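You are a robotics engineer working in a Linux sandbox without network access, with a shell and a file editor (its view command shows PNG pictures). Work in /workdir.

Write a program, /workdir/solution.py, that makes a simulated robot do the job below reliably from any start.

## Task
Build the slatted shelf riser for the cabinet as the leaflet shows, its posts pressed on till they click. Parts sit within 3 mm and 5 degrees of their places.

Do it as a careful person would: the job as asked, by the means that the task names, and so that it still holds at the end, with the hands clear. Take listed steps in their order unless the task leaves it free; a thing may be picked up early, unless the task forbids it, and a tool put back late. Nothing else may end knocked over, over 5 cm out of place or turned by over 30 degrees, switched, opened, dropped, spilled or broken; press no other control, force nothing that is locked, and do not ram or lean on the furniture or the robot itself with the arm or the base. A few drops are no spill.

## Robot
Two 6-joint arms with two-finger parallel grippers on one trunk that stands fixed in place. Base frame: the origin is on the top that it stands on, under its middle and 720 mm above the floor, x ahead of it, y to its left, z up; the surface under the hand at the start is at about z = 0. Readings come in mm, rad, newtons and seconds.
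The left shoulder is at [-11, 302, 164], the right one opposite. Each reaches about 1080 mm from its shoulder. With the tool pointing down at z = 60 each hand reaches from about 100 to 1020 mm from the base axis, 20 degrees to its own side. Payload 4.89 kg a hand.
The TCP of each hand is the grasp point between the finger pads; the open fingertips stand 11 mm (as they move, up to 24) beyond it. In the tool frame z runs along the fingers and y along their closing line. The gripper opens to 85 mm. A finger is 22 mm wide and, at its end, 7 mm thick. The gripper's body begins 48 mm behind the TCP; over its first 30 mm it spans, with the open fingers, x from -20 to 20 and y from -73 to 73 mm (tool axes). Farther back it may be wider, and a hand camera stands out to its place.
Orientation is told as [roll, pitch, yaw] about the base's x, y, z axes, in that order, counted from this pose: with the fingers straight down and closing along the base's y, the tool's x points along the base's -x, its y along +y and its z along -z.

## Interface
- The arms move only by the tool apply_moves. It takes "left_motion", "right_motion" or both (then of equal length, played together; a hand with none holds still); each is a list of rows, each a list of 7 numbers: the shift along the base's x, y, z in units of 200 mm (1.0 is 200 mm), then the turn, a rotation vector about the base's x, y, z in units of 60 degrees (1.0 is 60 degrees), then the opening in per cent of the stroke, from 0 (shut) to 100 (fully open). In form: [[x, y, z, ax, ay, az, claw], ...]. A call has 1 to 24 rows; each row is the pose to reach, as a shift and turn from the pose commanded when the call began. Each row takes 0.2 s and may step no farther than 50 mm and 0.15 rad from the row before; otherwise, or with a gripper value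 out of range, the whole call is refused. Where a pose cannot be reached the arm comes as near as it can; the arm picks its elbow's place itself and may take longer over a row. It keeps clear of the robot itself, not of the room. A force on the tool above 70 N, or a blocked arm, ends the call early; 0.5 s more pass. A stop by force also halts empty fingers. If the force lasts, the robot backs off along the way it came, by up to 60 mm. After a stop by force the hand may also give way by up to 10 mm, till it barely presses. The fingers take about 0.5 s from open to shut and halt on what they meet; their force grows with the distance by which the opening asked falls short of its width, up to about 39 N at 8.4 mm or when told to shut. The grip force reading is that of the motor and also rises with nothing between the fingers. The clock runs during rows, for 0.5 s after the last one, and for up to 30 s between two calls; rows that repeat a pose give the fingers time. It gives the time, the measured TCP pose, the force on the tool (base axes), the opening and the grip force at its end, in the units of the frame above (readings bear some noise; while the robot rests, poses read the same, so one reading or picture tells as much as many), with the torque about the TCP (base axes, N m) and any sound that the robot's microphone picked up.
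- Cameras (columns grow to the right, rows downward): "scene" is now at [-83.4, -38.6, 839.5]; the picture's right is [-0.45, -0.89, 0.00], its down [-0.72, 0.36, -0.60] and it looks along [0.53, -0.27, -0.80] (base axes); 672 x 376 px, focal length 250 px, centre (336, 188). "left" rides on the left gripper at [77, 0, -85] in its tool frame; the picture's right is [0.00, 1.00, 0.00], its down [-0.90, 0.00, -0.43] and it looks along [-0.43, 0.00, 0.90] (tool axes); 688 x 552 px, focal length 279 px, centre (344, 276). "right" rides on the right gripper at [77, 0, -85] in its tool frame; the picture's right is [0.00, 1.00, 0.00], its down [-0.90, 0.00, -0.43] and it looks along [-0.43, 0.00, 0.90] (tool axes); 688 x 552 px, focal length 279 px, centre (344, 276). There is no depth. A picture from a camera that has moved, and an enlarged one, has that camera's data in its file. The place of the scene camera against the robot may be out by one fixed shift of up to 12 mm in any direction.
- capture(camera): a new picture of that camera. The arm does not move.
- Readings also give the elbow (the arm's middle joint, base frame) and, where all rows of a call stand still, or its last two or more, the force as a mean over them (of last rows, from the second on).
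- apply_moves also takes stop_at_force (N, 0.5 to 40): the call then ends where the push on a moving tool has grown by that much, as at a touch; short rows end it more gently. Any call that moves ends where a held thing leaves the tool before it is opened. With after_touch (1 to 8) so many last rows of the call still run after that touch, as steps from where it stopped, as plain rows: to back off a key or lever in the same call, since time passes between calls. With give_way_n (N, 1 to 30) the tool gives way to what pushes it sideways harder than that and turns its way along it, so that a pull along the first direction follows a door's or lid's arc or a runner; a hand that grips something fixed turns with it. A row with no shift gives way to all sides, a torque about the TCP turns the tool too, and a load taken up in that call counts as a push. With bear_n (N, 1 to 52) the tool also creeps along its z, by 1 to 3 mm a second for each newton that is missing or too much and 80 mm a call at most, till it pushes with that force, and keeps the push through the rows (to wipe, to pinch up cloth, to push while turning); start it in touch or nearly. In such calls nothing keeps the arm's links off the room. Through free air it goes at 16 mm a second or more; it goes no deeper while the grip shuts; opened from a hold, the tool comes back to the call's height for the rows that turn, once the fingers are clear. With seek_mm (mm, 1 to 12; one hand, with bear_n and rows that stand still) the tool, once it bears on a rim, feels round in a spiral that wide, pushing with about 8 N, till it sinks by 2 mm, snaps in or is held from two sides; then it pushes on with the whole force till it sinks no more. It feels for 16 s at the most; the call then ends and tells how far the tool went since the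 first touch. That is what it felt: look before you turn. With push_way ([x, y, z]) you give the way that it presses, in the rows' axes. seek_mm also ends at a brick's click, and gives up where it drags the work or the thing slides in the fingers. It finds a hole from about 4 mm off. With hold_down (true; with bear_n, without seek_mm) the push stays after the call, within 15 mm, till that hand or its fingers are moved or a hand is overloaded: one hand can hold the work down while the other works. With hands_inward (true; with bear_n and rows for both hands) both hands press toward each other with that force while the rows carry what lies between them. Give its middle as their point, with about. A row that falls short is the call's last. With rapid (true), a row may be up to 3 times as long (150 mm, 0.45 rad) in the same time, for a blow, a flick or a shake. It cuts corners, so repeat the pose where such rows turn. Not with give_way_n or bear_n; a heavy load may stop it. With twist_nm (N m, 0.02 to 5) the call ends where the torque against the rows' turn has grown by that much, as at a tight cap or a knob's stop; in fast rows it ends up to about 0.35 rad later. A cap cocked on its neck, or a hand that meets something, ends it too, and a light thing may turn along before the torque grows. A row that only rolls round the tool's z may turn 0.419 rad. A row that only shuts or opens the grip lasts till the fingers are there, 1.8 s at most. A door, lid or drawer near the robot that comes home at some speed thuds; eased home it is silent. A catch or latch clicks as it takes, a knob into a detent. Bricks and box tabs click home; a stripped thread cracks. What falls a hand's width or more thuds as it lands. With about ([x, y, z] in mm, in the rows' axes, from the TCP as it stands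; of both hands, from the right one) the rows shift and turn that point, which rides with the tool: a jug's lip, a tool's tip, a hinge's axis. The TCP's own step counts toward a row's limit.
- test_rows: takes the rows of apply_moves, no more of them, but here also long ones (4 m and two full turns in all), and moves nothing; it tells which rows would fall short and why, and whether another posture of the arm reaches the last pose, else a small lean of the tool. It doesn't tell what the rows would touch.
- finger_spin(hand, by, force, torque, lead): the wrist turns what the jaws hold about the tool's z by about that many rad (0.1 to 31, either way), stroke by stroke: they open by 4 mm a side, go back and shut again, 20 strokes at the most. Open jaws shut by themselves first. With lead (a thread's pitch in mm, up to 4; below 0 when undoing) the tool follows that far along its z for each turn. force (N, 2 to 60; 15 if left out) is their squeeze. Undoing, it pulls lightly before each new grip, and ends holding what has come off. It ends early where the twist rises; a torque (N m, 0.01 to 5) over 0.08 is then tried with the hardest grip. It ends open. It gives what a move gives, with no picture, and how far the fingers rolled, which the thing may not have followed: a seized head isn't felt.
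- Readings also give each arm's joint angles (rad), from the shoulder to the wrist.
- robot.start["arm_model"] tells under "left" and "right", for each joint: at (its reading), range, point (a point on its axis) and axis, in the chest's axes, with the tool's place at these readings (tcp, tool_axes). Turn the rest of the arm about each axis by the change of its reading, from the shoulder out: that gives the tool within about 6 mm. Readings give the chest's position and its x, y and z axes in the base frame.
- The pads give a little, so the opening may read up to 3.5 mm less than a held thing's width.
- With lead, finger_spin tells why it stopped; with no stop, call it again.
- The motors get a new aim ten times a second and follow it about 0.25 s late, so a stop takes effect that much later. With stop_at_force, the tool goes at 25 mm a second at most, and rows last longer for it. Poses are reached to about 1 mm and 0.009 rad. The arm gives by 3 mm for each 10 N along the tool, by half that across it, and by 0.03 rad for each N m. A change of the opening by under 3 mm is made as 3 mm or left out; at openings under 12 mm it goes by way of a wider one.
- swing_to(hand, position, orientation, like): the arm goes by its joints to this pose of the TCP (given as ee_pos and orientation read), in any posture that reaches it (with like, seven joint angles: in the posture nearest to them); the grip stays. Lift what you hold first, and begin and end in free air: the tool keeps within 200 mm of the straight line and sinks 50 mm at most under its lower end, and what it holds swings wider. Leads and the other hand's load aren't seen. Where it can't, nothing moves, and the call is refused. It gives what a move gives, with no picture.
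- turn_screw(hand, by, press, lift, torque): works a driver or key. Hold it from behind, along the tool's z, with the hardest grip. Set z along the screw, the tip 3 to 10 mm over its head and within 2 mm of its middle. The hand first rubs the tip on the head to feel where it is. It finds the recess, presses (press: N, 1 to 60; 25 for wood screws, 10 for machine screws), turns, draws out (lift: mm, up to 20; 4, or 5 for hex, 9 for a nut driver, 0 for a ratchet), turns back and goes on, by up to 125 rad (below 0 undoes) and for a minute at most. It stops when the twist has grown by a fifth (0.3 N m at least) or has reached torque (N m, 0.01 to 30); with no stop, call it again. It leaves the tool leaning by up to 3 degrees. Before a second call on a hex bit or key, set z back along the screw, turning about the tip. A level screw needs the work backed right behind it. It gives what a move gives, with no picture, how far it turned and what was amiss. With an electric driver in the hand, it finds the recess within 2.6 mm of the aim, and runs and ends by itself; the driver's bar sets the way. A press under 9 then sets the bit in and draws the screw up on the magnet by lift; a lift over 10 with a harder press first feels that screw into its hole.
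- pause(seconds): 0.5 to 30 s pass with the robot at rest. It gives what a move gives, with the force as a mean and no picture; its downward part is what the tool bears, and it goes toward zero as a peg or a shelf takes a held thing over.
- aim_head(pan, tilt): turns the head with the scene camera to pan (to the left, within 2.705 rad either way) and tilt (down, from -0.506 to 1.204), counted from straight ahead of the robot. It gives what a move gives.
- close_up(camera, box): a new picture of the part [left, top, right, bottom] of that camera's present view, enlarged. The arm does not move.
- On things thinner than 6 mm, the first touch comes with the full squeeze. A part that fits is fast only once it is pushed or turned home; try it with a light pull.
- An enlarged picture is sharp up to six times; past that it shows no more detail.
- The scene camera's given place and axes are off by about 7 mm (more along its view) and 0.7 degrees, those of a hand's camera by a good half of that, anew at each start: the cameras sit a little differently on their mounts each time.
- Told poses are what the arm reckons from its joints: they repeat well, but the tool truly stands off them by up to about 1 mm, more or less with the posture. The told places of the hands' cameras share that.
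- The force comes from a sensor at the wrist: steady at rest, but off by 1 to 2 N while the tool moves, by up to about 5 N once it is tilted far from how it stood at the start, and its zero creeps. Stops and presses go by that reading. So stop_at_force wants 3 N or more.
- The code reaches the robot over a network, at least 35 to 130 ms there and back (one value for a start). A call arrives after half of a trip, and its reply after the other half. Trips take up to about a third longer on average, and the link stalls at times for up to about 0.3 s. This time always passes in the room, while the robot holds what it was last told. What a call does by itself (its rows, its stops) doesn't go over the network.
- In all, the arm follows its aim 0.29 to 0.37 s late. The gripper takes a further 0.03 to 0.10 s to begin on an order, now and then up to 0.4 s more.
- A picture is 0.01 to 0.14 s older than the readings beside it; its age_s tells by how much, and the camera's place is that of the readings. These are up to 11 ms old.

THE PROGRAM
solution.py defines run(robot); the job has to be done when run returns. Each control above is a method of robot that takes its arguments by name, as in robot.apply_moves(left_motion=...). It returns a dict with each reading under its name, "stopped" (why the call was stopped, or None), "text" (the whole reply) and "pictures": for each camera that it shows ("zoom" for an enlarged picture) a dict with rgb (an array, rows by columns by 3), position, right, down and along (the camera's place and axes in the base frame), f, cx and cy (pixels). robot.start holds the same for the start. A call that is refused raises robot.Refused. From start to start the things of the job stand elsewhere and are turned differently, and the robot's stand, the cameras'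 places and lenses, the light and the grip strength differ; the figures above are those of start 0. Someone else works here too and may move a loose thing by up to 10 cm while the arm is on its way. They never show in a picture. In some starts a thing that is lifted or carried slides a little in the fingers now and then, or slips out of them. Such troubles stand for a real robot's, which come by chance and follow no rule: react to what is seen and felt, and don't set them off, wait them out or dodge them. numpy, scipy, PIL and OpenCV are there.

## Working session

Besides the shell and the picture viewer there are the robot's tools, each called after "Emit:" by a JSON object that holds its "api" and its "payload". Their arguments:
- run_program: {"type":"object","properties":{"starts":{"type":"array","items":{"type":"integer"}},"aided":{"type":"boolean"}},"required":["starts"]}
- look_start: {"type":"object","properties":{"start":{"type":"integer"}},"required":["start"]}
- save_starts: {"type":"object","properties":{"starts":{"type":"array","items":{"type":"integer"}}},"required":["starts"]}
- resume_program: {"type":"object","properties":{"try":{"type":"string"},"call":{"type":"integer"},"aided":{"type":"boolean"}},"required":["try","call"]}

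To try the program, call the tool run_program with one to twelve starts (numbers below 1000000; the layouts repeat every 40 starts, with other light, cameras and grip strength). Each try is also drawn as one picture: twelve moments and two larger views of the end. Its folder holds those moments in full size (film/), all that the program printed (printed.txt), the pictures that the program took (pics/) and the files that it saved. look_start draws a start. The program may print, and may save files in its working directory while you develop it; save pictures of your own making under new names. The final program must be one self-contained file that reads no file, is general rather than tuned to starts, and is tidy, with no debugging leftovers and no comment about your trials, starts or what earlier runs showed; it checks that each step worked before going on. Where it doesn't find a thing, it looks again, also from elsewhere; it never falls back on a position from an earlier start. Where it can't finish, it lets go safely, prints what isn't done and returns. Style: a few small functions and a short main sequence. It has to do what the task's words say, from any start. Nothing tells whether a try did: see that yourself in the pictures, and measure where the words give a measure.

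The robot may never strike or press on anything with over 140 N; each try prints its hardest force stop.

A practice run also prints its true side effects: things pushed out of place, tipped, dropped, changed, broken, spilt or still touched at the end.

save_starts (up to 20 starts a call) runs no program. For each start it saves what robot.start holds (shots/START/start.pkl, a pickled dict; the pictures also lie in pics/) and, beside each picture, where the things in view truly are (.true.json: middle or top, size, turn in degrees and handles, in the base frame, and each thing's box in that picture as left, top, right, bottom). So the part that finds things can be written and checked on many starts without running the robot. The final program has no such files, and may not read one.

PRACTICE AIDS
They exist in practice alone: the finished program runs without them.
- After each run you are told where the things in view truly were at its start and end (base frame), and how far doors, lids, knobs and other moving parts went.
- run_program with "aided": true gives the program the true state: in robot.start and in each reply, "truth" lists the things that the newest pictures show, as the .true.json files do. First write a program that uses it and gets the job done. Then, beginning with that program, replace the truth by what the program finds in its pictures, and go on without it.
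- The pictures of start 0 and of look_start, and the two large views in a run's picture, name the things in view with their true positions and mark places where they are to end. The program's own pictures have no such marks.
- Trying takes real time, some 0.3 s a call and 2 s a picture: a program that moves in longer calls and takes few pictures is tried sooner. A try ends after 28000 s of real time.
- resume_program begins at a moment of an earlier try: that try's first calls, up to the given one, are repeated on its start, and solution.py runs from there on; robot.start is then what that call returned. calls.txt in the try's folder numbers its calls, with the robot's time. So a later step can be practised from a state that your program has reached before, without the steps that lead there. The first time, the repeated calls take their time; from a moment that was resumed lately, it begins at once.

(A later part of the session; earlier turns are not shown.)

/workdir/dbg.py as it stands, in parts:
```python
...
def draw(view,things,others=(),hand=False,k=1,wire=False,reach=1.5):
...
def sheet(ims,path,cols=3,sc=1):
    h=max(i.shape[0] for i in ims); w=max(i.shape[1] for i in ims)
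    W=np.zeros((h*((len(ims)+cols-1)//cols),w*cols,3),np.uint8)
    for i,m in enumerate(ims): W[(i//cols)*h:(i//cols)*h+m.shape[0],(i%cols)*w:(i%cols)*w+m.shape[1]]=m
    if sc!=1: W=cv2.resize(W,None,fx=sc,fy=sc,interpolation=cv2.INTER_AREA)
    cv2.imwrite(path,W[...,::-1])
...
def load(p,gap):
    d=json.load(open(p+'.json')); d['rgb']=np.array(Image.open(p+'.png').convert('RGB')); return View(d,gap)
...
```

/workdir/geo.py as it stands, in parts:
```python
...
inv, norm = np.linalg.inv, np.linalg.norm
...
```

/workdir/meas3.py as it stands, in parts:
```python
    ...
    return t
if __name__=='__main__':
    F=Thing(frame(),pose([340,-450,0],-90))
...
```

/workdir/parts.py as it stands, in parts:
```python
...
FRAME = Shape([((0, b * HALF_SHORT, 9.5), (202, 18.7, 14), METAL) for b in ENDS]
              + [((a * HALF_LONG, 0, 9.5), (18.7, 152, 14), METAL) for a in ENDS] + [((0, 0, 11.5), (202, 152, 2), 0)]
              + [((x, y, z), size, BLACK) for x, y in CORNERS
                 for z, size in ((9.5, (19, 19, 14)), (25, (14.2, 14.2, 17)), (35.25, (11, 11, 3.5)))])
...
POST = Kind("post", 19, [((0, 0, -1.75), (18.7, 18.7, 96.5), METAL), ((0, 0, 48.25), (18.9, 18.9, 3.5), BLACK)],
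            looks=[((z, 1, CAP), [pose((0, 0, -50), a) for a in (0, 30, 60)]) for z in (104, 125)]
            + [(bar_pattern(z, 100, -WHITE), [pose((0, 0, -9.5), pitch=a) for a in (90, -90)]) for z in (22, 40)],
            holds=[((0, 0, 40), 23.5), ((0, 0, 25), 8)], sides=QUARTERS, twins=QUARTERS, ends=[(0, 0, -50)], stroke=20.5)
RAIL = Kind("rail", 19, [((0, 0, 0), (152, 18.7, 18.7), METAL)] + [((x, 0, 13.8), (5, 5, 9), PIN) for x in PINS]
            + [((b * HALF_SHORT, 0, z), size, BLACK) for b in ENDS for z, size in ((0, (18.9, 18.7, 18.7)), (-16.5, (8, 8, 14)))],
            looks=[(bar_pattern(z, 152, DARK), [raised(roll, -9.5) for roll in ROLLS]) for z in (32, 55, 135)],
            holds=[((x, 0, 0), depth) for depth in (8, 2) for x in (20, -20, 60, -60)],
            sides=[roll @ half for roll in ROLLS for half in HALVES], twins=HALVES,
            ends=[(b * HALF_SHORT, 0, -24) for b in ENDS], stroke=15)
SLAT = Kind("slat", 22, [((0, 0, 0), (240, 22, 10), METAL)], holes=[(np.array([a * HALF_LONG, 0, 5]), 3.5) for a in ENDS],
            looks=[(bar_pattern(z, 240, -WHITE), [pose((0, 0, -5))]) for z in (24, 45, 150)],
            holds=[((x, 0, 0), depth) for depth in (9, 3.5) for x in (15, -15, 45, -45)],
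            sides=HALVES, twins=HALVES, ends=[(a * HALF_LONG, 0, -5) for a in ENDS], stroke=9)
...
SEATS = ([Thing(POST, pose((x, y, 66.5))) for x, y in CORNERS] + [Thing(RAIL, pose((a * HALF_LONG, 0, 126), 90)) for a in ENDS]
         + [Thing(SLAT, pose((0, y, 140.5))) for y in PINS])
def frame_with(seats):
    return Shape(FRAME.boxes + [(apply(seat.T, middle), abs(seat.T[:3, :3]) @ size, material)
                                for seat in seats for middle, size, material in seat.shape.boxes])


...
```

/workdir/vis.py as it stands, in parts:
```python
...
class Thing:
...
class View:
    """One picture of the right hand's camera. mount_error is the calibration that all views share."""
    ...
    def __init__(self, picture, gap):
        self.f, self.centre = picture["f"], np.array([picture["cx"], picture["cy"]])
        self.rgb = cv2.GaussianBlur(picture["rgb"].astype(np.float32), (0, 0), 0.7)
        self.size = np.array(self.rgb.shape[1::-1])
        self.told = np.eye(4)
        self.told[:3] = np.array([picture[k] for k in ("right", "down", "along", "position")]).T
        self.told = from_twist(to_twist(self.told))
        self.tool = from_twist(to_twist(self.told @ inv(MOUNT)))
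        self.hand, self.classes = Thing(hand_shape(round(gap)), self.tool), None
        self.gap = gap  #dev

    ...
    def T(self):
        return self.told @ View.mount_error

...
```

```bash
cd /workdir; for s in 22 16; do echo "#### $s"; grep -v "^  [rl] " runs/013_start$s/log.txt | grep -v "^in hand\|^lined\|^pressed" | cut -c1-200 | awk '/===== rail/{p=1} p'; done | head -120
```

```text
#### 22
===== rail [381.78 -570.24 125.48]
loose rail[332,-719,27,86,1,-6](0.75,1.8)
plan rail 3 -5.0 grip [20. 0. 16. 0. 0. 0.] 34 pick [332. -699. 42. 86. 1. -6.] put [402. -571. 141. -3. 0. -0.]
take 0.68 [(77, 90), (48, 70)] [0.5 0.38 0.15 0.23 -0.14 -0.05]
frame near 0.86 [-0. -0.02 -0.] [-0.4 -0.69 -0.17] -0.72
lowered [1.22 0.12]
===== rail [394.66 -350.32 125.26]
loose rail[338,-892,23,176,0,-4](0.8,2.2)
plan rail 3 -5.5 grip [-20. 0. 16. 180. 0. 0.] 34 pick [358. -895. 39. -4. 0. 4.] put [415. -352. 141. -3. 0. -0.]
take 0.77 [(83, 90), (54, 70)] [-0.14 -0.05 0. 0.19 0.07 0.01]
frame near 0.84 [0.02 -0. -0.05] [0.56 0.96 0.33] -0.43
lowered [0.6 -0.55]
frame 0.67 [388.46 -460.11 -0.51 86.52 -0. 0.06]
check 0.81 [(166, 204), (160, 196)] [1. -0.6] [-0.2 0.7 -1. 0.6 0.3 -0.]
check 0.69 [(140, 204), (156, 196)] [1. -0.8] [-0.3 -0.6 -1.3 -0.3 0.4 -0.1]
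===== slat [468.45 -464.98 139.91]
plan slat 3 -4.8 grip [15. 0. 14. 0. 0. 0.] 37 pick [338. -260. 32. -2. -0. 3.] put [469. -450. 154. 87. -0. 0.]
take 0.97 [(52, 52), (34, 34)] [0.61 0.3 0.08 -0.02 -0.01 -0.01]
frame near 0.65 [-0. -0.07 0.01] [0.04 -0.13 -0.03] -0.64
lowered [0.53 0.63]
===== slat [428.57 -462.69 139.87]
plan slat 3 -2.8 grip [15. 0. 20. 0. 0. 0.] 37 pick [340. -213. 37. -2. -0. 3.] put [429. -448. 160. 87. -0. -0.]
take 0.97 [(52, 52), (34, 34)] [0.41 0.01 0.12 0.01 -0.05 -0.01]
frame near 0.67 [0.01 0.04 0.05] [-0.16 0.23 0.25] -0.36
lowered [0.48 2.12]
===== slat [388.48 -460.07 140.14]
plan slat 3 -2.8 grip [15. 0. 20. 0. 0. 0.] 37 pick [342. -166. 37. -2. 0. 3.] put [389. -445. 160. 87. -0. 0.]
take 0.97 [(52, 52), (34, 34)] [0.24 0.08 0.14 0.02 -0.1 -0.01]
frame near 0.66 [-0. -0. 0.05] [0.01 0.36 0.14] -0.22
lowered [0.36 0.31]
===== slat [348.56 -457.36 140.3]
plan slat 3 -2.8 grip [15. 0. 20. 0. 0. 0.] 37 pick [343. -120. 37. -2. -0. 4.] put [349. -442. 160. 87. -0. 0.]
take 0.97 [(52, 52), (34, 34)] [0.41 -0. 0.09 -0.01 -0.02 0.12]
frame near 0.61 [-0. 0.04 -0.06] [0.15 -0.01 0.2] -0.05
lowered [0.7 0.45]
===== slat [308.79 -454.97 140.54]
plan slat 3 -2.8 grip [-15. 0. 20. 180. 0. 0.] 37 pick [345. -73. 37. -2. -0. 4.] put [310. -440. 160. 87. -0. 0.]
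take 0.97 [(52, 52), (34, 34)] [-0.44 0.31 0.07 0.02 -0.03 0.07]
frame near 0.81 [-0.01 -0.06 0.03] [-0.03 -0.19 -0.38] -0.34
lowered [0.46 0.33]
frame 0.78 [389.23 -460.17 -0.04 86.56 -0.01 0.01]
check 0.82 [(135, 152), (73, 88)] [0.6 -0.5] [-0.5 -0.2 -0.5 -0.8 0. 0.1]
check 0.74 [(112, 152), (87, 88)] [0.4 -0.4] [0. -0.3 -0.5 -0.8 -0. 0.]
check 0.77 [(117, 152), (87, 88)] [0.4 -0.2] [0.2 -0.2 -0.5 -1.7 -0.1 0.]
check 0.93 [(97, 104), (80, 80)] [0.4 -0.3] [0.4 0. -0.4 -0. -0.1 0.]
check 0.98 [(103, 104), (80, 80)] [0.3 -0.3] [-0.3 0. -0.4 0.2 0.1 -0.]
#### 16
===== rail [385.94 -629.75 125.53]
loose rail[326,-819,30,-1,0,4](0.72,2.1)
plan rail 3 -5.5 grip [20. 0. 16. 0. 0. 0.] 34 pick [346. -821. 45. -1. 0. 4.] put [406. -629. 141. 3. 0. -0.]
take 0.76 [(84, 90), (55, 72)] [0.23 0.12 0.11 -0.14 0.03 -0.04]
frame near 0.68 [0.01 -0.03 -0.03] [-0.88 -0.32 0.04] -0.45
lowered [0.75 -0.28]
===== rail [375.29 -409.29 125.53]
loose rail[364,-900,22,148,2,57](0.66,3.2)
plan rail 0.5 0.2 grip [-10. 18. 0. 150. 0. 90.] 34 pick [366. -913. 38. -50. -27. 38.] put [365. -392. 126. 153. 0. 90.]
take 0.38 [(66, 82), (33, 90)] [-0.96 -0.33 0.98 -0.28 -0.07 -0.19]
FAILED the rail is no longer where it was
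frame 0.41 [381.08 -518.67 -0.55 92.74 0.01 -0.]
frame 0.4 [381.09 -518.67 -0.55 92.74 0.01 -0.]
frame 0.13 [603.64 -407.57 0.31 98.68 -0.01 0.]
frame 0.33 [381.25 -519.1 -0.57 92.66 -0. -0.]
frame 0.34 [381.5 -519.09 -0.58 92.54 -0. 0.01]
frame 0.12 [609.25 -408.4 0.1 99.36 -0.01 -0.01]
FAILED the frame is not in sight
frame 0.4 [380.65 -518.63 -0.68 92.76 0.02 -0.01]
frame 0.39 [380.58 -518.64 -0.67 92.75 0.02 -0.]
frame 0.12 [569.7 -630.62 -0.2 155.7 0. -0.01]
frame 0.33 [380.89 -519.08 -0.64 92.73 -0.01 -0.01]
frame 0.33 [381.31 -519.06 -0.69 92.54 -0. 0.]
frame 0.12 [608.75 -407.87 0.13 99.49 -0.01 -0.01]
FAILED the frame is not in sight
frame 0.41 [380.74 -518.84 -0.66 92.77 0.02 -0.]
frame 0.41 [380.73 -518.84 -0.65 92.77 0.02 -0.]
frame 0.13 [603.08 -407.48 0.17 98.84 -0. 0.]
frame 0.33 [380.97 -519.11 -0.58 92.73 0. -0.]
frame 0.32 [381.33 -519.13 -0.61 92.59 0.01 0.01]
frame 0.12 [608.15 -408.08 0.2 99.75 -0. -0.01]
FAILED the frame is not in sight
frame 0.42 [380.96 -518.66 -0.66 92.73 0.01 -0.]
frame 0.42 [380.97 -518.65 -0.67 92.73 0.01 -0.]
frame 0.12 [606.22 -407.01 0.19 98.18 -0.01 0.]
frame 0.33 [381.23 -519.03 -0.72 92.65 -0.01 -0.01]
frame 0.34 [381.27 -519.04 -0.72 92.63 -0.01 -0.01]
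frame 0.11 [608.21 -408.89 0.39 99.33 -0. -0.01]
FAILED the frame is not in sight
frame 0.41 [380.81 -518.75 -0.63 92.72 0.02 -0.]
frame 0.41 [380.82 -518.74 -0.63 92.72 0.02 -0.01]
frame 0.12 [608.85 -406.72 0.08 99.54 -0. 0.]
frame 0.33 [380.83 -519.08 -0.68 92.7 -0.01 -0.01]
frame 0.33 [380.96 -519.08 -0.68 92.67 -0.01 -0.01]
frame 0.11 [609.01 -408.57 0.19 99.43 -0.01 -0.01]
FAILED the frame is not in sight
frame 0.43 [381.34 -518.63 -0.61 92.71 0.01 0.]
frame 0.44 [381.35 -518.63 -0.61 92.71 0.01 0.]
frame 0.11 [570.31 -626.94 -0.29 157.02 0. -0.]
frame 0.35 [381.52 -519.11 -0.59 92.53 -0. 0.01]
frame 0.35 [381.6 -519.11 -0.58 92.49 -0.01 0.01]
frame 0.12 [608.42 -407.99 0.2 99.6 -0.01 -0.01]
FAILED the frame is not in sight
frame 0.39 [380.82 -518.79 -0.69 92.76 0.01 -0.01]
frame 0.39 [380.82 -518.79 -0.69 92.76 0.01 -0.01]
frame 0.13 [605.8 -406.74 0.26 98.26 -0.01 0.]
frame 0.32 [381.37 -519.16 -0.61 92.57 0. -0.01]
frame 0.33 [381.51 -519.15 -0.62 92.51 0.01 -0.01]
frame 0.12 [608.42 -408.18 0.24 99.56 -0.01 -0.01]
FAILED the frame is not in sight
```

View /workdir/runs/013_start22/film.png

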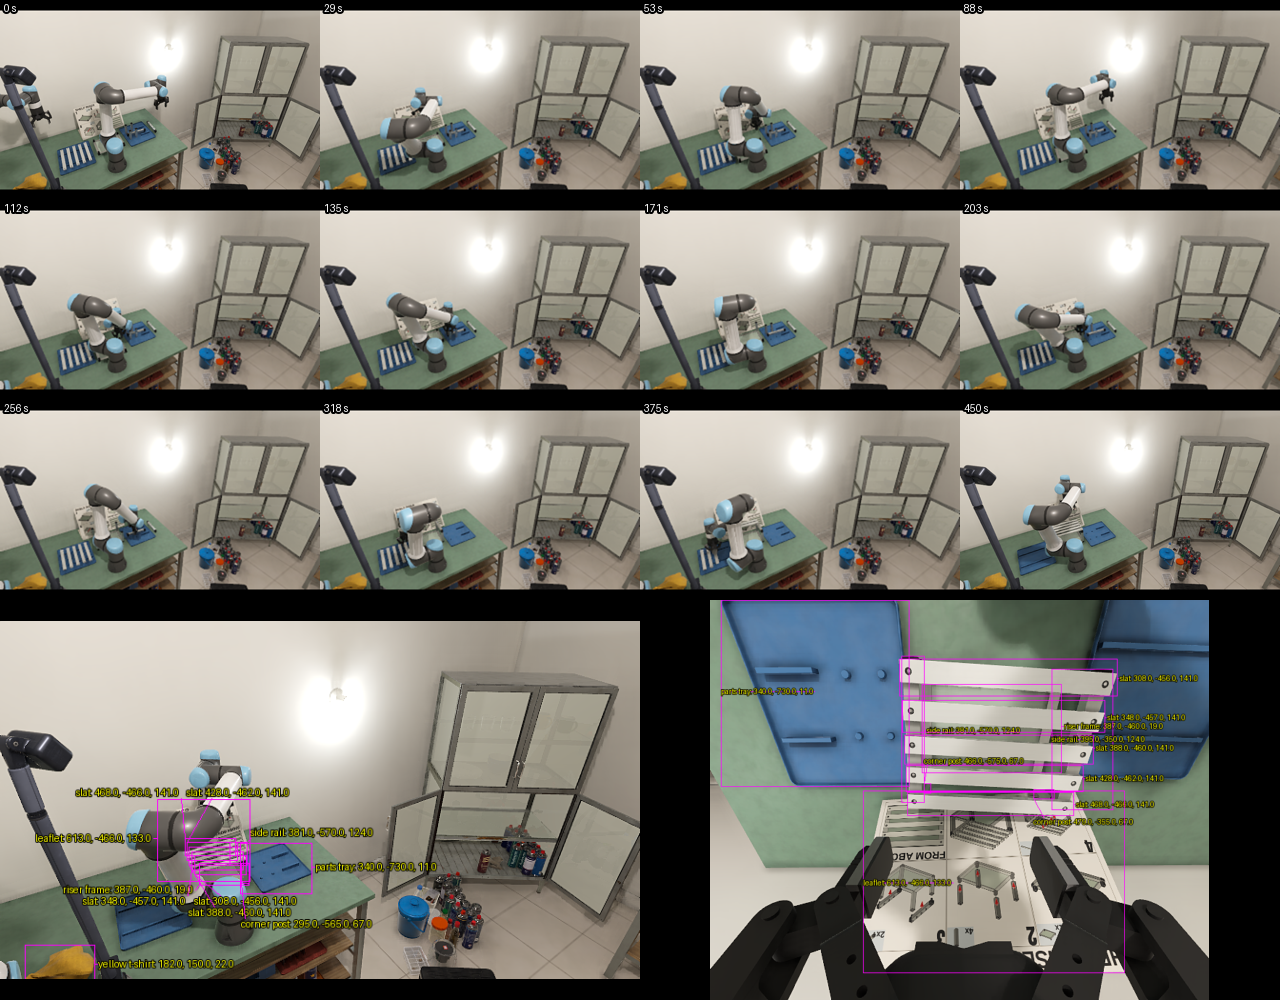

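```bash
cd /workdir; cat dbg.py; ls runs/013_start16/pics | grep png | wc -l;  ls runs/013_start16/pics | grep png | head -70 | tr '\n' ' '; grep -v "^  [rl] " runs/013_start16/log.txt | head -12 | cut -c1-600; grep -v "^  [rl] " runs/013_start22/log.txt | head -22 | cut -c1-200
```

```text
from vis import *
import vis
def draw(view,things,others=(),hand=False,k=1,wire=False,reach=1.5):
    im=np.ascontiguousarray(np.clip(view.rgb,0,255).astype(np.uint8)); im=cv2.resize(im,None,fx=k,fy=k,interpolation=cv2.INTER_CUBIC)
    P=lambda p:tuple(int(round(x*16)) for x in (np.clip(p,-3000,3000)+0.5)*k-0.5)
    for t in list(things)+([view.hand] if hand else []):
        if wire or t is view.hand:
            for c in t.shape.corners:
                px,d=view.project(apply(t.T,c))
                for a,b in itertools.combinations(range(8),2):
                    if a^b in (1,2,4) and min(d[a],d[b])>5: cv2.line(im,P(px[a]),P(px[b]),(255,255,0) if t is view.hand else (255,0,0),1,cv2.LINE_AA,4)
            continue
        ch,li=expected_edges(view,t,[o for o in list(things)+list(others) if o is not t])
        if not len(ch): continue
        px,_=view.project(apply(t.T,t.shape.points[ch]))
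        pts,n,tg=match_edges(view,t,ch,li,reach)
        for p in tg: cv2.circle(im,P(p),24,(0,255,0),-1,cv2.LINE_AA,4)
        for p in px: cv2.circle(im,P(p),20,(255,0,0),-1,cv2.LINE_AA,4)
    return im
def sheet(ims,path,cols=3,sc=1):
    h=max(i.shape[0] for i in ims); w=max(i.shape[1] for i in ims)
    W=np.zeros((h*((len(ims)+cols-1)//cols),w*cols,3),np.uint8)
    for i,m in enumerate(ims): W[(i//cols)*h:(i//cols)*h+m.shape[0],(i%cols)*w:(i%cols)*w+m.shape[1]]=m
    if sc!=1: W=cv2.resize(W,None,fx=sc,fy=sc,interpolation=cv2.INTER_AREA)
    cv2.imwrite(path,W[...,::-1])
np.set_printoptions(precision=2,suppress=True,linewidth=150)
import json,pickle,glob
from PIL import Image
def load(p,gap):
    d=json.load(open(p+'.json')); d['rgb']=np.array(Image.open(p+'.png').convert('RGB')); return View(d,gap)
def brief(T):
    return np.r_[T[:3, 3], Rotation.from_matrix(T[:3, :3]).as_euler("ZYX", degrees=True)]
114
000_left.png 000_right.png 000_scene.png 005_right.png 008_right.png 012_right.png 015_right.png 019_right.png 023_right.png 026_right.png 030_right.png 039_right.png 043_right.png 046_right.png 055_right.png 059_right.png 062_right.png 071_right.png 075_right.png 078_right.png 087_right.png 090_right.png 094_right.png 100_right.png 101_zoom.png 115_right.png 122_right.png 123_zoom.png 135_right.png 142_right.png 143_zoom.png 156_right.png 162_right.png 163_zoom.png 176_right.png 179_right.png 182_right.png 185_right.png 189_right.png 194_right.png 195_zoom.png 207_right.png 211_right.png 274_right.png 279_right.png 282_right.png 285_right.png 289_right.png 292_right.png 295_right.png 298_right.png 301_right.png 305_right.png 308_right.png 314_right.png 317_right.png 320_right.png 323_right.png 327_right.png 330_right.png 333_right.png 336_right.png 339_right.png 342_right.png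 348_right.png 351_right.png 354_right.png 357_right.png 360_right.png 364_right.png frame 0.81 [330.36 -499.1 0.03 87.21 -0.01 -0.]
frame 0.75 [336.58 -497.07 0.03 87.67 -0.01 -0.]
frame 0.75 [336.58 -497.07 0.03 87.67 -0.01 -0.]
mount [2.39 4.43 8.15 0.44 -0.07 -0.08]
fixed [array([524., -497., 0.]), array([328., -782., 0.]), array([322., -224., 0.])] [[40. 220.5 141.]]
loose post[380,-695,53,86,0,0](0.53,0.7) post[278,-754,52,-7,1,0](0.51,0.6) post[379,-754,54,1,0,1](0.55,0.6) post[280,-695,52,-10,0,-1](0.66,0.7) slat[324,-128,17,-1,0,3](0.76,0.0) slat[323,-175,17,-1,0,3](0.72,0.0) slat[322,-269,18,-1,0,3](0.69,0.0) slat[321,-317,19,-1,0,2](0.67,0.0) slat[322,-222,18,-1,0,3](0.69,0.0) rail[328,-820,30,-1,0,-2](0.57,1.3) rail[365,-900,22,149,3,59](0.49,1.0)
slide: radius 191.0 margin 24.0 -> 236.0 21.0 0.0 [40. -20. 0.]
frame 0.78 [370.71 -517.36 0. 88.95 0. -0.01]
slide: radius 228.0 margin 22.0 -> 236.0 22.0 0.0 [8. 0. 0.]
frame 0.72 [374. -517.65 -0.15 90.12 0. -0.]
slide: radius 229.0 margin 20.0 -> 237.0 20.0 0.0 [8. 0. 0.]
frame 0.67 [377.3 -518.39 -0.11 91.41 -0. -0.01]
frame 0.69 [331.27 -445.59 -0.02 87.93 -0. -0.]
frame 0.81 [331.78 -445.89 -0.01 88. -0.01 -0.]
frame 0.81 [331.77 -445.89 -0.01 88. -0.01 -0.]
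mount [-0.92 -1.41 -3.11 -0.1 -0. 0.01]
fixed [array([518., -446., 0.]), array([340., -728., 0.]), array([326., -168., 177.])] [[40. 223.5 141.]]
loose post[391,-700,53,-1,0,0](0.73,0.6) post[391,-640,53,91,0,0](0.71,0.7) post[291,-640,53,-1,0,0](0.78,0.7) post[291,-701,52,87,1,0](0.75,0.7) slat[328,-118,17,-2,0,3](0.95,0.0) slat[327,-165,18,-2
slide: radius 173.0 margin 30.0 -> 235.0 19.0 0.0 [60. -16. 0.]
frame 0.12 [393.57 -462.47 0.01 85.66 -0. -0.]
frame 0.15 [600.41 -441.36 0. 105.44 -0. -0.]
frame 0.08 [336.25 -261.29 0.04 71.86 -0. -0.]
FAILED the frame is not in sight
frame 0.07 [393.39 -466.05 0.01 85.53 0. -0.]
frame 0.68 [243.21 -431.92 -0.48 85.81 -0.01 0.]
fixed [array([518., -446., 0.]), array([340., -728., 0.]), array([326., -168., 177.])] [[40. 223.5 141.]]
loose post[391,-700,52,0,0,0](0.74,0.7) post[391,-640,52,91,0,0](0.76,0.8) post[291,-640,52,-1,0,1](0.79,0.8) post[291,-701,52,-3,0,-1](0.78,0.8) slat[327,-165,17,-2,0,3](0.98,0.0) slat[328,-118,18,-2
slide: radius 84.0 margin 14.0 -> 236.0 13.0 0.0 [152. 0. 0.]
frame 0.69 [253.04 -431.17 -0.4 85.59 -0. -0.]
slide: radius 93.0 margin 18.0 -> 235.0 17.0 0.0 [140. -28. 0.]
frame 0.74 [388.14 -459.89 -0.12 86.58 -0. -0.01]
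slide: radius 231.0 margin 19.0 -> 235.0 15.0 0.0 [4. -4. 0.]
===== post [466.9 -575.29 66.39]
plan post 3 -5.2 grip [0. 0. 40. 0. 0. 0.] 34 pick [291. -640. 93. -1. -0. 1.] put [467. -575. 106. -3. -0. 0.]
```

```bash
cd /workdir; awk '/^slide/{p=1} /=====/{exit} p' runs/013_start22/log.txt | cut -c1-230; echo; awk '/^slide/{p=1} /=====/{exit} p' runs/013_start7/log.txt | cut -c1-230 | head -24
```

```text
slide: radius 173.0 margin 30.0 -> 235.0 19.0 0.0 [60. -16. 0.]
  r t=43.8/126 to [413.4 -559.3 98. -2. -0. 0.] e [-0.7 0.3 0.2 0.2 -0.1 -0.3] F [-0.2 0.5 0.4] gap 31.9 
  r t=47.0/136 to [413.4 -559.3 43. -2. -0. 0.] e [0.2 0.4 0.1 -0.2 0.2 0.2] F [-1. -0.9 0.7] gap 31.9 {'stop_at_force': 6} 
  r t=48.5/140 to [413.6 -559. 43.1 -1.8 0.2 -0.2] e [-0.1 0. 0. 0. 0. -0.] F [-0.5 -1.1 0.9] gap 0.0 
  r t=52.5/154 to [473.4 -575.3 43. -2. -0. 0.] e [0.5 0.3 -0.5 -0.2 0.2 0.2] F [-0.3 0.2 0.4] gap 0.0 {'stop_at_force': 20} 
  r t=54.0/158 to [473.9 -575.1 42.5 -1.8 0.2 -0.2] e [0. 0. 0. 0.2 -0.1 -0.2] F [-0.7 -0.1 0.5] gap 31.9 
  r t=56.7/165 to [416.7 -512.1 245. 0. 0. 0.] e [0.1 -0.4 0.5 -0.1 0. -0.2] F [-0.3 -0.2 0.5] gap 31.9 
  r t=58.8/171 to [416.7 -412.1 245. 0. 0. 0.] e [-0.5 0.3 -0.3 -0.1 0. -0.2] F [-0.4 -0.1 0.] gap 31.9 
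frame 0.12 [393.57 -462.47 0.01 85.66 -0. -0.]
frame 0.15 [600.41 -441.36 0. 105.44 -0. -0.]
frame 0.08 [336.25 -261.29 0.04 71.86 -0. -0.]
FAILED the frame is not in sight
  r t=61.7/180 to [416.2 -412.2 244.7 -0.2 -0.1 -0.1] e [-0. 0.1 0.1 -0. 0.1 -0.] F [-0.1 -0.4 -0.2] gap 31.9 
  r t=63.4/183 to [416.2 -411.9 299.8 -0.2 0. -0.1] e [0.1 -0.1 0.2 0. -0. -0.] F [-0.4 -0.3 -0.4] gap 31.9 
  r t=66.5/192 to [340. -200. 320. 0. 8. 0.] e [-0.1 -0.1 -0.2 0.3 0. 0.2] F [-0.8 0. 0.3] gap 84.7 
  r t=69.2/199 to [340. -430. 320. 0. 8. 0.] e [-0.2 0.2 -0.1 0. -0.1 0.1] F [0. 1. 0.1] gap 84.7 
  r t=72.0/209 to [340. -640. 320. 0. 8. 0.] e [0. -0.4 0.4 0. 0.1 0.] F [-0.3 -0.2 -0.4] gap 84.7 
  r t=74.5/217 to [340. -850. 320. 0. 8. 0.] e [-0.2 0.1 -0.2 0. 0.1 0.] F [-0.3 0.1 0.1] gap 84.7 
frame 0.07 [393.39 -466.05 0.01 85.53 0. -0.]
frame 0.68 [243.21 -431.92 -0.48 85.81 -0.01 0.]
fixed [array([518., -446., 0.]), array([340., -728., 0.]), array([326., -168., 177.])] [[40. 223.5 141.]]
loose post[391,-700,52,0,0,0](0.74,0.7) post[391,-640,52,91,0,0](0.76,0.8) post[291,-640,52,-1,0,1](0.79,0.8) post[291,-701,52,-3,0,-1](0.78,0.8) slat[327,-165,17,-2,0,3](0.98,0.0) slat[328,-118,18,-2,0,4](0.94,0.0) slat[324,-259,
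slide: radius 84.0 margin 14.0 -> 236.0 13.0 0.0 [152. 0. 0.]
  r t=93.2/269 to [336.6 -328. 97.5 -4.2 0. 0.] e [-0.3 -0. -0.2 -0.2 0.2 -0.3] F [0.8 0.6 0.2] gap 31.9 
  r t=96.3/277 to [336.6 -328. 42.5 -4.2 0. 0.] e [0.2 0.2 -0.2 -0.2 0.2 -0.3] F [0.3 0.1 0.5] gap 31.9 {'stop_at_force': 6} 
  r t=97.8/281 to [336.7 -327.8 42.3 -4.5 0.2 -0.2] e [-0.3 -0.1 0. 0.1 -0.1 0.3] F [-2. -0.6 1.2] gap 14.8 
  r t=99.2/288 to [488.6 -328. 42.5 -4.2 0. 0.] e [-141.1 0.4 -1. -0. 0.1 0.] F [2.7 1.5 0.3] gap 15.2 {'stop_at_force': 20} {'stopped': 'touch'}
  r t=100.7/293 to [347.4 -327.6 41.5 -4.2 0.1 -0.] e [-0.3 0. 1. -0. -0. -0.] F [0.5 0.2 0.] gap 31.5 
  r t=103.4/299 to [329.6 -384.2 245. 0. 0. 0.] e [-0.8 -0.1 0.2 -0.1 -0.1 -0.] F [0. 0.9 -0.1] gap 31.5 
  r t=105.8/304 to [329.6 -484.2 245. 0. 0. 0.] e [0.2 -0.3 -0.1 -0.1 -0.1 -0.] F [0.3 -0.1 -0.1] gap 31.5 
frame 0.69 [253.04 -431.17 -0.4 85.59 -0. -0.]
slide: radius 93.0 margin 18.0 -> 235.0 17.0 0.0 [140. -28. 0.]
  r t=108.9/314 to [329.8 -547.9 97.6 -4.4 -0. 0.] e [0.7 0.7 0.3 0.1 -0.1 -0.3] F [-0.2 -0.5 0.8] gap 31.5 
  r t=112.1/321 to [329.8 -547.9 42.6 -4.4 -0. 0.] e [-0.4 0.2 -0.1 0.2 -0. 0.2] F [0.2 -0.4 1.] gap 31.5 {'stop_at_force': 6} 
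  r t=113.5/326 to [329.4 -547.7 42.6 -4.2 0. 0.2] e [0. -0.1 0.1 -0.3 0.3 0.] F [0.8 -0.9 0.9] gap 14.8 
  r t=121.5/354 to [469.8 -575.9 42.6 -4.4 -0. 0.] e [-0.3 -0.1 -1.2 0.1 -0. 0.4] F [-1.7 0.8 0.6] gap 15.2 {'stop_at_force': 20} 
  r t=122.9/358 to [469.5 -576. 41.5 -4. 0. 0.1] e [0.8 -0.4 1. -0. 0. -0.6] F [-0.8 0.1 0.1] gap 31.5 
  r t=125.6/364 to [417. -509.8 245. 0. 0. 0.] e [-0.1 0. -0.1 0. -0.1 0.2] F [0.5 -0.3 -0.2] gap 31.5 
  r t=127.8/370 to [417. -409.8 245. 0. 0. 0.] e [-0.1 -0.4 -0.4 0. 0.4 -0.4] F [-0.4 -0.5 0.] gap 31.5 
frame 0.74 [388.14 -459.89 -0.12 86.58 -0. -0.01]
slide: radius 231.0 margin 19.0 -> 235.0 15.0 0.0 [4. -4. 0.]

slide: radius 79.0 margin 7.0 -> 163.0 9.0 -5.0 [80. 20. 0.]
  r t=44.7/135 to [314.2 -283.2 98. 4.3 -0. -0.] e [-0.1 -0.3 0.4 -0.4 -0. -0.1] F [0.2 0.1 0.4] gap 32.0 
  r t=47.9/143 to [314.2 -283.2 43. 4.3 -0. -0.] e [0.2 0.1 -0.7 0.1 0.2 -0.2] F [0.2 0.5 0.6] gap 32.0 {'stop_at_force': 6} 
  r t=49.4/148 to [314.4 -283.1 42.3 4.1 0.2 0.1] e [-0.1 0.1 0.1 -0. 0.1 0.2] F [-0.7 1.1 0.9] gap 14.8 
  r t=50.7/153 to [404.1 -270.4 43. -0.7 -0. -0.] e [-82.1 -11.2 -1.2 0.1 0.1 4.6] F [1.6 1.9 0.2] gap 14.8 {'stop_at_force': 20} {'stopped': 'touch'}
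  r t=52.2/157 to [322. -281.6 41.8 3.8 0.1 0.1] e [-0.7 -0.3 0.9 0. 0. -0.5] F [0.9 0.3 -0.1] gap 31.6 
  r t=54.9/164 to [328.5 -341.1 245. 0. 0. 0.] e [0.2 -0.5 -0.3 0.1 -0.3 0.3] F [-0.5 0.9 0.3] gap 31.6 
  r t=57.4/171 to [328.5 -441.1 245. 0. 0. 0.] e [-0.6 0.2 -0.2 -0.2 0.1 -0.2] F [-0.2 0.9 0.] gap 31.6 
frame 0.71 [242.61 -397.63 -0.21 93.51 0. -0.01]
slide: radius 84.0 margin 13.0 -> 165.0 7.0 -5.0 [76. 20. 0.]
  r t=60.7/182 to [334.7 -502.7 97.8 3.5 -0. -0.] e [0.2 0.3 0.6 0.4 0.3 -0.1] F [0.5 0. 0.5] gap 31.6 
  r t=63.9/189 to [334.7 -502.7 42.8 3.5 -0. -0.] e [0.1 0.1 -0.5 -0. 0.2 -0.1] F [-0.2 -0.6 0.3] gap 31.6 {'stop_at_force': 6} 
  r t=65.4/195 to [334.8 -502.6 42.3 3.4 0.2 0.] e [-0.1 0.4 -0.1 0.1 0. 0.4] F [-1. 1.7 0.5] gap 14.8 
  r t=69.5/215 to [401.2 -490.3 42.8 -1.5 -0. -0.] e [0.1 -0.5 -0.7 -0.3 -0.1 0.9] F [-3.3 -0.4 -1.] gap 16.8 {'stop_at_force': 20} 
  r t=70.9/219 to [401.3 -490.8 42.1 -0.6 -0.1 -0.3] e [-0.2 0. 0.9 0. 0. -1.] F [-0.1 0.2 -0.2] gap 32.4 
  r t=73.7/224 to [342. -429.7 245. 0. 0. 0.] e [0.5 -0.3 -0.5 -0.1 0.1 -0.1] F [0.1 0.2 -0.1] gap 32.4 
  r t=75.9/231 to [342. -329.7 245. 0. 0. 0.] e [-0.8 -0. 0.8 0.4 -0.1 0.4] F [0.3 -0.3 0.2] gap 32.4 
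frame 0.16 [315.17 -380.83 -0.06 89.48 0. 0.]
frame 0.75 [301.69 -391.72 0.17 96.77 0.01 -0.01]
slide: radius 143.0 margin 10.0 -> 159.0 9.0 -10.0 [12. 8. 0.]
  r t=81.4/246 to [399.6 -491.4 98.2 6.8 -0. -0.] e [-0.1 0.2 -0. -0.1 -0. -0.1] F [-0.2 0. 0.] gap 32.4 
  r t=84.7/256 to [399.6 -491.4 43.2 6.8 -0. -0.] e [0.4 0.1 -0.4 0. 0. -0.1] F [0. 0.7 1.1] gap 32.4 {'stop_at_force': 6} 
  r t=86.3/261 to [400.1 -491.2 42.8 6.7 0. 0.] e [0.1 0. -0.1 0.2 0.7 0.1] F [-0.5 0.5 0.7] gap 14.8 
  r t=88.0/269 to [392.8 -498.9 43.2 -3.2 -0. -0.] e [-0.6 -0.6 -0.3 -0.1 0. 1.] F [-1.6 -1.5 0.] gap 16.0 {'stop_at_force': 20} 
```

```bash
cd /workdir; awk '/===== rail/{p=1} p' runs/013_start37/log.txt | cut -c1-230 | head -90
```

```text
===== rail [390.58 -568.72 125.96]
  r t=195.1/772 to [357.7 -690.4 245. 0. 0. 0.] e [-0.2 0.1 -0.1 0.2 -0. -0.4] F [0.1 0.2 0.] gap 85.2 
  r t=197.3/777 to [357.7 -790.4 245. 0. 0. 0.] e [0.2 -0.2 0.2 0.1 0. 0.2] F [-0.2 0.3 -0.1] gap 85.2 
loose rail[332,-741,13,7,1,-94](0.74,3.7)
plan rail 3 -5.5 grip [20. -16. 0. 0. 0. 90.] 34 pick [352. -738. 28. 7. 1. -4.] put [411. -584. 126. 2. 0. 90.]
  r t=200.5/784 to [352.4 -733.9 82.9 6.7 0.6 -4.] e [0.3 0.4 0.3 0.2 0.5 -0.1] F [-0.6 -0.1 0.1] gap 34.3 
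take 0.73 [(72, 78), (61, 83)] [0.19 -0.09 0.62 0.12 -0.08 -0.06]
  r t=203.8/793 to [352.4 -737.2 28.1 6.8 0.6 -3.9] e [-0.3 0.1 0.5 -0.3 0.1 0.3] F [-0.4 -0.1 0.6] gap 34.3 {'stop_at_force': 6} {'stopped': 'touch'}
  r t=205.3/798 to [352.1 -737.1 28.6 7.1 0.7 -4.2] e [0.1 0.3 1.6 0.2 0. -0.] F [-1.1 2.3 4.5] gap 19.2 
  r t=206.7/802 to [352.2 -736.8 50.2 7.1 0.7 -4.] e [-0.5 -0.6 -1.6 -0.1 -0. 0.] F [-0.7 0.1 -0.9] gap 18.7 
  r t=213.0/819 to [410.9 -585.8 157. 1.6 0. 90.] e [0.4 -0.4 -0. -0.1 -0. -0.1] F [-0.9 1.6 5.1] gap 18.7 
in hand 0.8 [(58, 65), (50, 62)] [0.21 0.29 0.4 -0.01 -0.97 -0.13]
in hand 0.82 [(55, 66), (52, 63)] [1.17 0.22 1.1 -0.03 -2.22 -0.21]
frame near 0.86 [0. -0.11 -0.18] [-0.07 -0.04 -0.15] -0.25
  r t=214.7/825 to [411. -586.3 144.6 2.4 0. 90.] e [-0.5 0.8 -0. 0.2 0.3 0.3] F [-0.8 1.6 5.3] gap 18.7 
  r t=215.7/828 to [411. -586.3 144.6 2.4 0. 90.] e [0.4 -0.1 0.1 -0.2 -0.2 -0.2] F [-0.8 1.7 5.1] gap 18.7 
lined up 1 [0.61 0.21]
  r t=217.0/833 to [411.4 -586.4 122.4 2.2 -0.1 89.8] e [0.5 0.2 17.9 -0. 0.5 0.1] F [-0.4 2.3 7.] gap 19.2 {'stop_at_force': 6} {'stopped': 'touch'}
lowered [0.78 15.41]
  r t=218.5/837 to [411. -586.3 156.6 2.4 0. 90.] e [-0.2 -0.6 0.1 0.2 -0.1 -0.1] F [-0.7 1.9 4.6] gap 18.7 
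in hand 0.82 [(58, 66), (53, 64)] [0.39 -0.07 0.33 0.01 -0.43 0.08]
in hand 0.84 [(56, 66), (54, 64)] [1.07 -0.08 0.81 -0.03 -1.26 0.09]
frame near 0.82 [0.01 0. 0.] [0.27 0.22 -0.15] -0.37
  r t=220.0/842 to [411.7 -586.4 144.5 2.8 -0. 90.] e [-0.2 0.4 0.5 0.1 -0.1 0.1] F [-0.9 1.8 5.6] gap 18.7 
lined up 0 [0.62 0.7]
  r t=221.5/847 to [411.5 -586. 122.3 2.9 -0.2 90.1] e [-0.1 -0.7 15.8 0.2 0.1 0.3] F [-1. 1.5 5.2] gap 18.7 {'stop_at_force': 6} {'stopped': 'touch'}
lowered [0.95 12.79]
  r t=222.9/851 to [411.7 -586.4 156.5 2.8 -0. 90.] e [0.3 0.5 -0.3 -0.2 -0.5 -0.8] F [-0.7 1.9 4.9] gap 18.7 
in hand 0.83 [(58, 66), (53, 63)] [0.23 -0.02 0.18 0.04 -0.32 -0.05]
in hand 0.84 [(56, 66), (54, 64)] [0.57 -0.02 0.4 0.01 -0.73 -0.02]
frame near 0.88 [-0. -0.01 -0.03] [-0.17 -0.13 0.08] -0.31
  r t=224.4/857 to [413.1 -586.7 144.6 3.1 0. 90.] e [-0.4 0.1 0.3 -0.1 0.6 0.1] F [-0.5 2.1 5.9] gap 18.7 
lined up 0 [0.68 1.46]
  r t=226.8/863 to [412.7 -586.6 121.4 3.2 0.6 90.] e [-0.6 0.2 5.1 0.3 -0.5 0.3] F [-1. 1.5 6.4] gap 18.7 {'stop_at_force': 6} {'stopped': 'touch'}
lowered [0.85 1.2]
  r t=227.8/867 to [412.1 -586.4 128.9 3.5 0.1 90.2] e [0.2 -0.1 -0.5 0. -0.1 0.] F [-0.9 1.4 5.1] gap 18.7 
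pressed 4 [0.84 2.89]
  r t=229.7/872 to [411.8 -586.7 156.6 3.1 0. 90.] e [0.5 0.2 0.1 0.1 0. -0.2] F [-0.8 1.9 4.7] gap 18.7 
in hand 0.84 [(56, 66), (55, 63)] [0.19 0. 0.13 -0.01 -0.25 -0.17]
in hand 0.84 [(56, 66), (56, 65)] [0.4 -0. 0.24 -0.02 -0.5 -0.17]
frame near 0.81 [0. 0.01 -0.01] [-0.05 -0.14 -0.06] -0.36
  r t=231.5/878 to [410.6 -587. 144.5 3.3 0.2 90.] e [-0.5 -0.5 0.1 -0.2 0.1 0.] F [-0.7 1.6 5.3] gap 18.7 
  r t=232.5/881 to [410.6 -587. 144.5 3.3 0.2 90.] e [-0. 0.3 0. 0.2 -0.3 0.] F [-0.8 1.9 5.4] gap 18.7 
lined up 1 [0.44 0.38]
  r t=234.0/885 to [410.6 -586.7 122.1 3.4 -0.1 90.2] e [0.5 0. 15. -0.1 -0.1 0.1] F [0.2 2.1 4.7] gap 18.7 {'stop_at_force': 6} {'stopped': 'touch'}
lowered [0.89 12.02]
  r t=235.5/888 to [411.9 -587. 156.5 3.3 0.2 90.] e [-0.6 -0.1 0.6 0.2 0.4 0.] F [-0.7 1.8 4.5] gap 18.7 
in hand 0.81 [(54, 66), (54, 62)] [0.04 0.08 0.03 -0.02 -0.04 0.01]
in hand 0.81 [(54, 66), (55, 62)] [0.11 0.08 0.07 -0.03 -0.12 0.01]
frame near 0.85 [-0.02 0.01 -0.07] [-0.34 -0.35 0.] -0.4
  r t=237.0/894 to [411.6 -586.1 144.4 3.3 0.2 90.] e [-0.4 0.5 0.7 0.3 0. 0.1] F [-0.9 1.7 5.4] gap 18.7 
  r t=238.0/897 to [411.6 -586.1 144.4 3.3 0.2 90.] e [0.5 -0.1 -0.4 -0.4 0. 0.1] F [-0.9 1.7 5.3] gap 18.7 
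lined up 1 [0.55 -0.45]
  r t=240.4/904 to [412.1 -586.1 122.5 3.4 0.2 89.6] e [-0.2 -0.2 3.8 0. -0.1 -0.] F [-0.4 1.8 6.4] gap 18.7 {'stop_at_force': 6} {'stopped': 'touch'}
lowered [1.02 0.86]
  r t=241.4/907 to [411.9 -586.3 128.7 3.4 0.1 89.6] e [0.3 -0.3 -0.4 -0. 0.1 0.] F [-0.8 1.5 4.8] gap 18.7 
pressed 4 [0.87 2.85]
  r t=243.3/912 to [411.6 -587.4 156.4 3.3 0.2 90.] e [-0.3 0.1 0.3 0.3 -0. 0.1] F [-0.6 1.8 4.7] gap 18.7 
in hand 0.84 [(56, 66), (56, 65)] [0.06 -0.08 0.03 -0. -0.07 0.02]
in hand 0.84 [(56, 66), (55, 63)] [0.11 -0.09 0.06 -0. -0.13 0.02]
frame near 0.84 [0.02 -0.02 0.05] [0.14 0.33 0.16] -0.19
  r t=244.9/918 to [411.8 -588.4 144.7 3.4 0.1 90.] e [0.1 0.3 0.5 -0.1 0.3 -0.1] F [-0.8 1.7 5.] gap 18.7 
lined up 0 [0.41 0.98]
  r t=247.2/925 to [411.9 -588. 122.2 3.4 0.4 89.9] e [0. 0.9 3.8 0.4 -0.3 0.4] F [-0.9 1.8 6.8] gap 18.7 {'stop_at_force': 6} {'stopped': 'touch'}
lowered [0.56 0.45]
  r t=248.3/928 to [411.9 -587.1 128.5 3.8 0.1 90.3] e [-0.3 0.1 0.3 0. -0.1 -0.] F [-1. 1.7 5.1] gap 18.7 
pressed 4 [0.62 3.39]
  r t=249.9/932 to [411.8 -587.1 156.7 3.4 0.1 90.] e [0. 0. -0.3 0.3 -0.1 -0.1] F [-0.8 1.5 5.2] gap 18.7 
FAILED the rail does not go onto its seat
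  r t=256.2/947 to [353.4 -737. 61.3 6.4 2.7 -3.9] e [0.2 -0.2 -0.1 -0.2 0. -0.1] F [-0.3 -0.3 -0.8] gap 18.7 
  r t=258.8/953 to [353.6 -737.2 29.2 6.3 2.7 -4.1] e [-0.1 0. 2.9 0.1 -0.1 -0.] F [-0.9 0. 0.4] gap 18.7 {'stop_at_force': 5} {'stopped': 'touch'}
  r t=260.2/955 to [353.5 -737.2 32.1 6.3 2.6 -4.] e [0. 0. 0. -0. -0. -0.] F [-0.6 -0.2 0.2] gap 28.8 
  r t=263.3/960 to [355.5 -733.1 244.8 6.3 2.6 -4.] e [0.1 0.3 -0. -0. -0. -0.] F [-0.2 -0.6 -0.3] gap 28.8 
  r t=266.0/964 to [340. -850. 320. 0. 8. 0.] e [-0. -0.8 0.1 -0.2 0.1 0.] F [-0.2 0.1 -0.2] gap 85.2 
  r t=268.5/969 to [340. -640. 320. 0. 8. 0.] e [-0.7 0.1 -0.4 0.3 0.1 0.1] F [-0.2 -0.6 -0.1] gap 85.2 
  r t=271.3/974 to [340. -430. 320. 0. 8. 0.] e [0.8 0. -0.1 -0.1 0.2 0.1] F [-0.1 -0.3 0.] gap 85.2 
  r t=274.1/979 to [340. -200. 320. 0. 8. 0.] e [-0.5 -0. -0.3 -0. 0. 0.1] F [-0.4 -0.1 -0.1] gap 85.2 
frame 0.77 [387.17 -458.17 0.01 91.48 0.05 0.]
fixed [array([535., -451., 0.]), array([340., -182., 0.]), array([342., -740., 6.])] [[40. 222.5 141.]]
loose slat[342,-86,18,-2,0,2](0.83,0.0) slat[337,-274,19,-2,0,0](0.92,0.0) slat[341,-133,18,-2,0,1](0.98,0.0) slat[339,-180,18,-1,0,1](0.97,0.0) slat[338,-227,18,178,0,-1](0.81,0.0) rail[333,-742,13,7,0,-91](0.75,2.5) rail[406,-87
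===== rail [390.02 -568.53 126.09]
  r t=285.3/1005 to [357.9 -692. 245. 0. 0. 0.] e [0.4 -0.4 0.1 0.1 0. 0.] F [-0.3 0.5 0.2] gap 85.2 
  r t=287.4/1009 to [357.9 -792. 245. 0. 0. 0.] e [-0.1 -0.2 -0.5 0. 0.4 0.] F [0. 0.2 0.1] gap 85.2 
loose rail[333,-743,13,7,1,-94](0.74,3.8)
plan rail 3 -5.2 grip [-20. -16. 0. 0. 0. 90.] 34 pick [313. -744. 29. 7. 1. -4.] put [370. -585. 126. 1. 0. 90.]
  r t=290.7/1016 to [313.4 -739.5 83.4 6.5 0.7 -4.3] e [-0.2 0.2 -0.1 0.1 0.1 -0.2] F [-0.2 -0.3 0.1] gap 34.3 
take 0.67 [(71, 79), (54, 80)] [0.06 -0.27 0.77 0.1 -0.17 -0.24]
  r t=293.8/1022 to [313.1 -743. 28.7 6.7 0.5 -4.2] e [0. -0. -0.1 -0. 0.3 0.1] F [-0.1 -0.3 0.4] gap 34.3 {'stop_at_force': 6} 
  r t=295.3/1025 to [313.1 -743. 28.6 6.8 0.8 -4.2] e [-0.1 0.2 1.5 0.1 0. -0.1] F [-0.6 1.5 4.5] gap 18.7 
  r t=296.7/1029 to [313. -742.8 50.1 6.8 0.8 -4.1] e [0.1 0.1 -1.2 -0.1 -0. 0.1] F [-0.4 0.1 -1.] gap 18.7 
```

```bash
cd /workdir; cat > show.py <<'E'
import sys
from dbg import *
from parts import *
def records(run):
    R=pickle.load(open(f'runs/{run}/records.pkl','rb'))
    pics=[p[:-5] for p in sorted(glob.glob(f'runs/{run}/pics/*.json')) if 'right' in p or 'zoom' in p]
    meta=[json.load(open(p+'.json')) for p in pics]
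    last=0
    for r in R:
        r['pics']=[]
        for pos,f,gap in r['views']:
            c=[i for i,m in enumerate(meta) if norm(np.array(m['position'])-pos)<0.06 and abs(m['f']-f)<1]
            r['pics'].append((pics[min(c,key=lambda i:abs(i-last))],gap)); last=pics.index(r['pics'][-1][0])
    return R
def shape_of(n):
    if isinstance(n,str): return dict(post=POST,rail=RAIL,slat=SLAT)[n]
    return FRAME if n==len(FRAME.boxes) else frame_with(SEATS[:4])
def get(r):
    View.mount_error=r['cal']
    return [Thing(shape_of(n),T.copy()) for n,T in r['things']],[load(p,g) for p,g in r['pics']]
if __name__=='__main__':
    R=records(sys.argv[1])
    if len(sys.argv)==2:
        print(' '.join(f"{i}:{r['tag']}({r['pics'][0][0].split('/')[-1][:3]})" for i,r in enumerate(R)))
    else:
        ims=[]
        for i in sys.argv[2:]:
            th,vs=get(R[int(i)])
            ims+=[draw(v,th) for v in vs[:4]]
        sheet(ims,'/tmp/o.png',2)
E
python3 show.py 013_start37 | cut -c1-1500
```

```text
0:frame(005) 1:frame(019) 2:frame(019) 3:loose(005) 4:frame(039) 5:take(046) 6:hand(053) 7:hand(053) 8:near(053) 9:take(067) 10:hand(074) 11:hand(074) 12:near(074) 13:hand(081) 14:hand(081) 15:near(081) 16:hand(093) 17:hand(093) 18:near(093) 19:take(109) 20:hand(115) 21:hand(115) 22:near(115) 23:take(130) 24:hand(136) 25:hand(136) 26:near(136) 27:frame(150) 28:check(150) 29:check(150) 30:check(150) 31:check(150) 32:loose(157) 33:take(163) 34:hand(170) 35:hand(170) 36:near(170) 37:hand(177) 38:hand(177) 39:near(177) 40:hand(182) 41:hand(182) 42:near(182) 43:hand(189) 44:hand(189) 45:near(189) 46:hand(195) 47:hand(195) 48:near(195) 49:hand(203) 50:hand(203) 51:near(203) 52:frame(217) 53:loose(217) 54:loose(230) 55:take(237) 56:hand(242) 57:hand(242) 58:near(242) 59:hand(249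) 60:hand(249) 61:near(249) 62:hand(255) 63:hand(255) 64:near(255) 65:hand(264) 66:hand(264) 67:near(264) 68:hand(271) 69:hand(271) 70:near(271) 71:hand(278) 72:hand(278) 73:near(278) 74:frame(297) 75:loose(297) 76:loose(310) 77:take(316) 78:frame(322) 79:loose(322) 80:loose(335) 81:take(342) 82:frame(348) 83:loose(348) 84:loose(361) 85:take(367) 86:hand(372) 87:hand(372) 88:near(372) 89:hand(380) 90:hand(380) 91:near(380) 92:hand(386) 93:hand(386) 94:near(386) 95:hand(392) 96:hand(392) 97:near(392) 98:hand(399) 99:hand(399) 100:near(399) 101:hand(405) 102:hand(405) 103:near(405) 104:frame(418) 105:loose(418) 106:loose(430) 107:take(436) 108:hand(443) 109:hand(443) 110:near(443) 111:hand(449) 112:hand(449) 11
```

```bash
cd /workdir; python3 show.py 013_start37 32 33 34 
```

```text
(no output)
```

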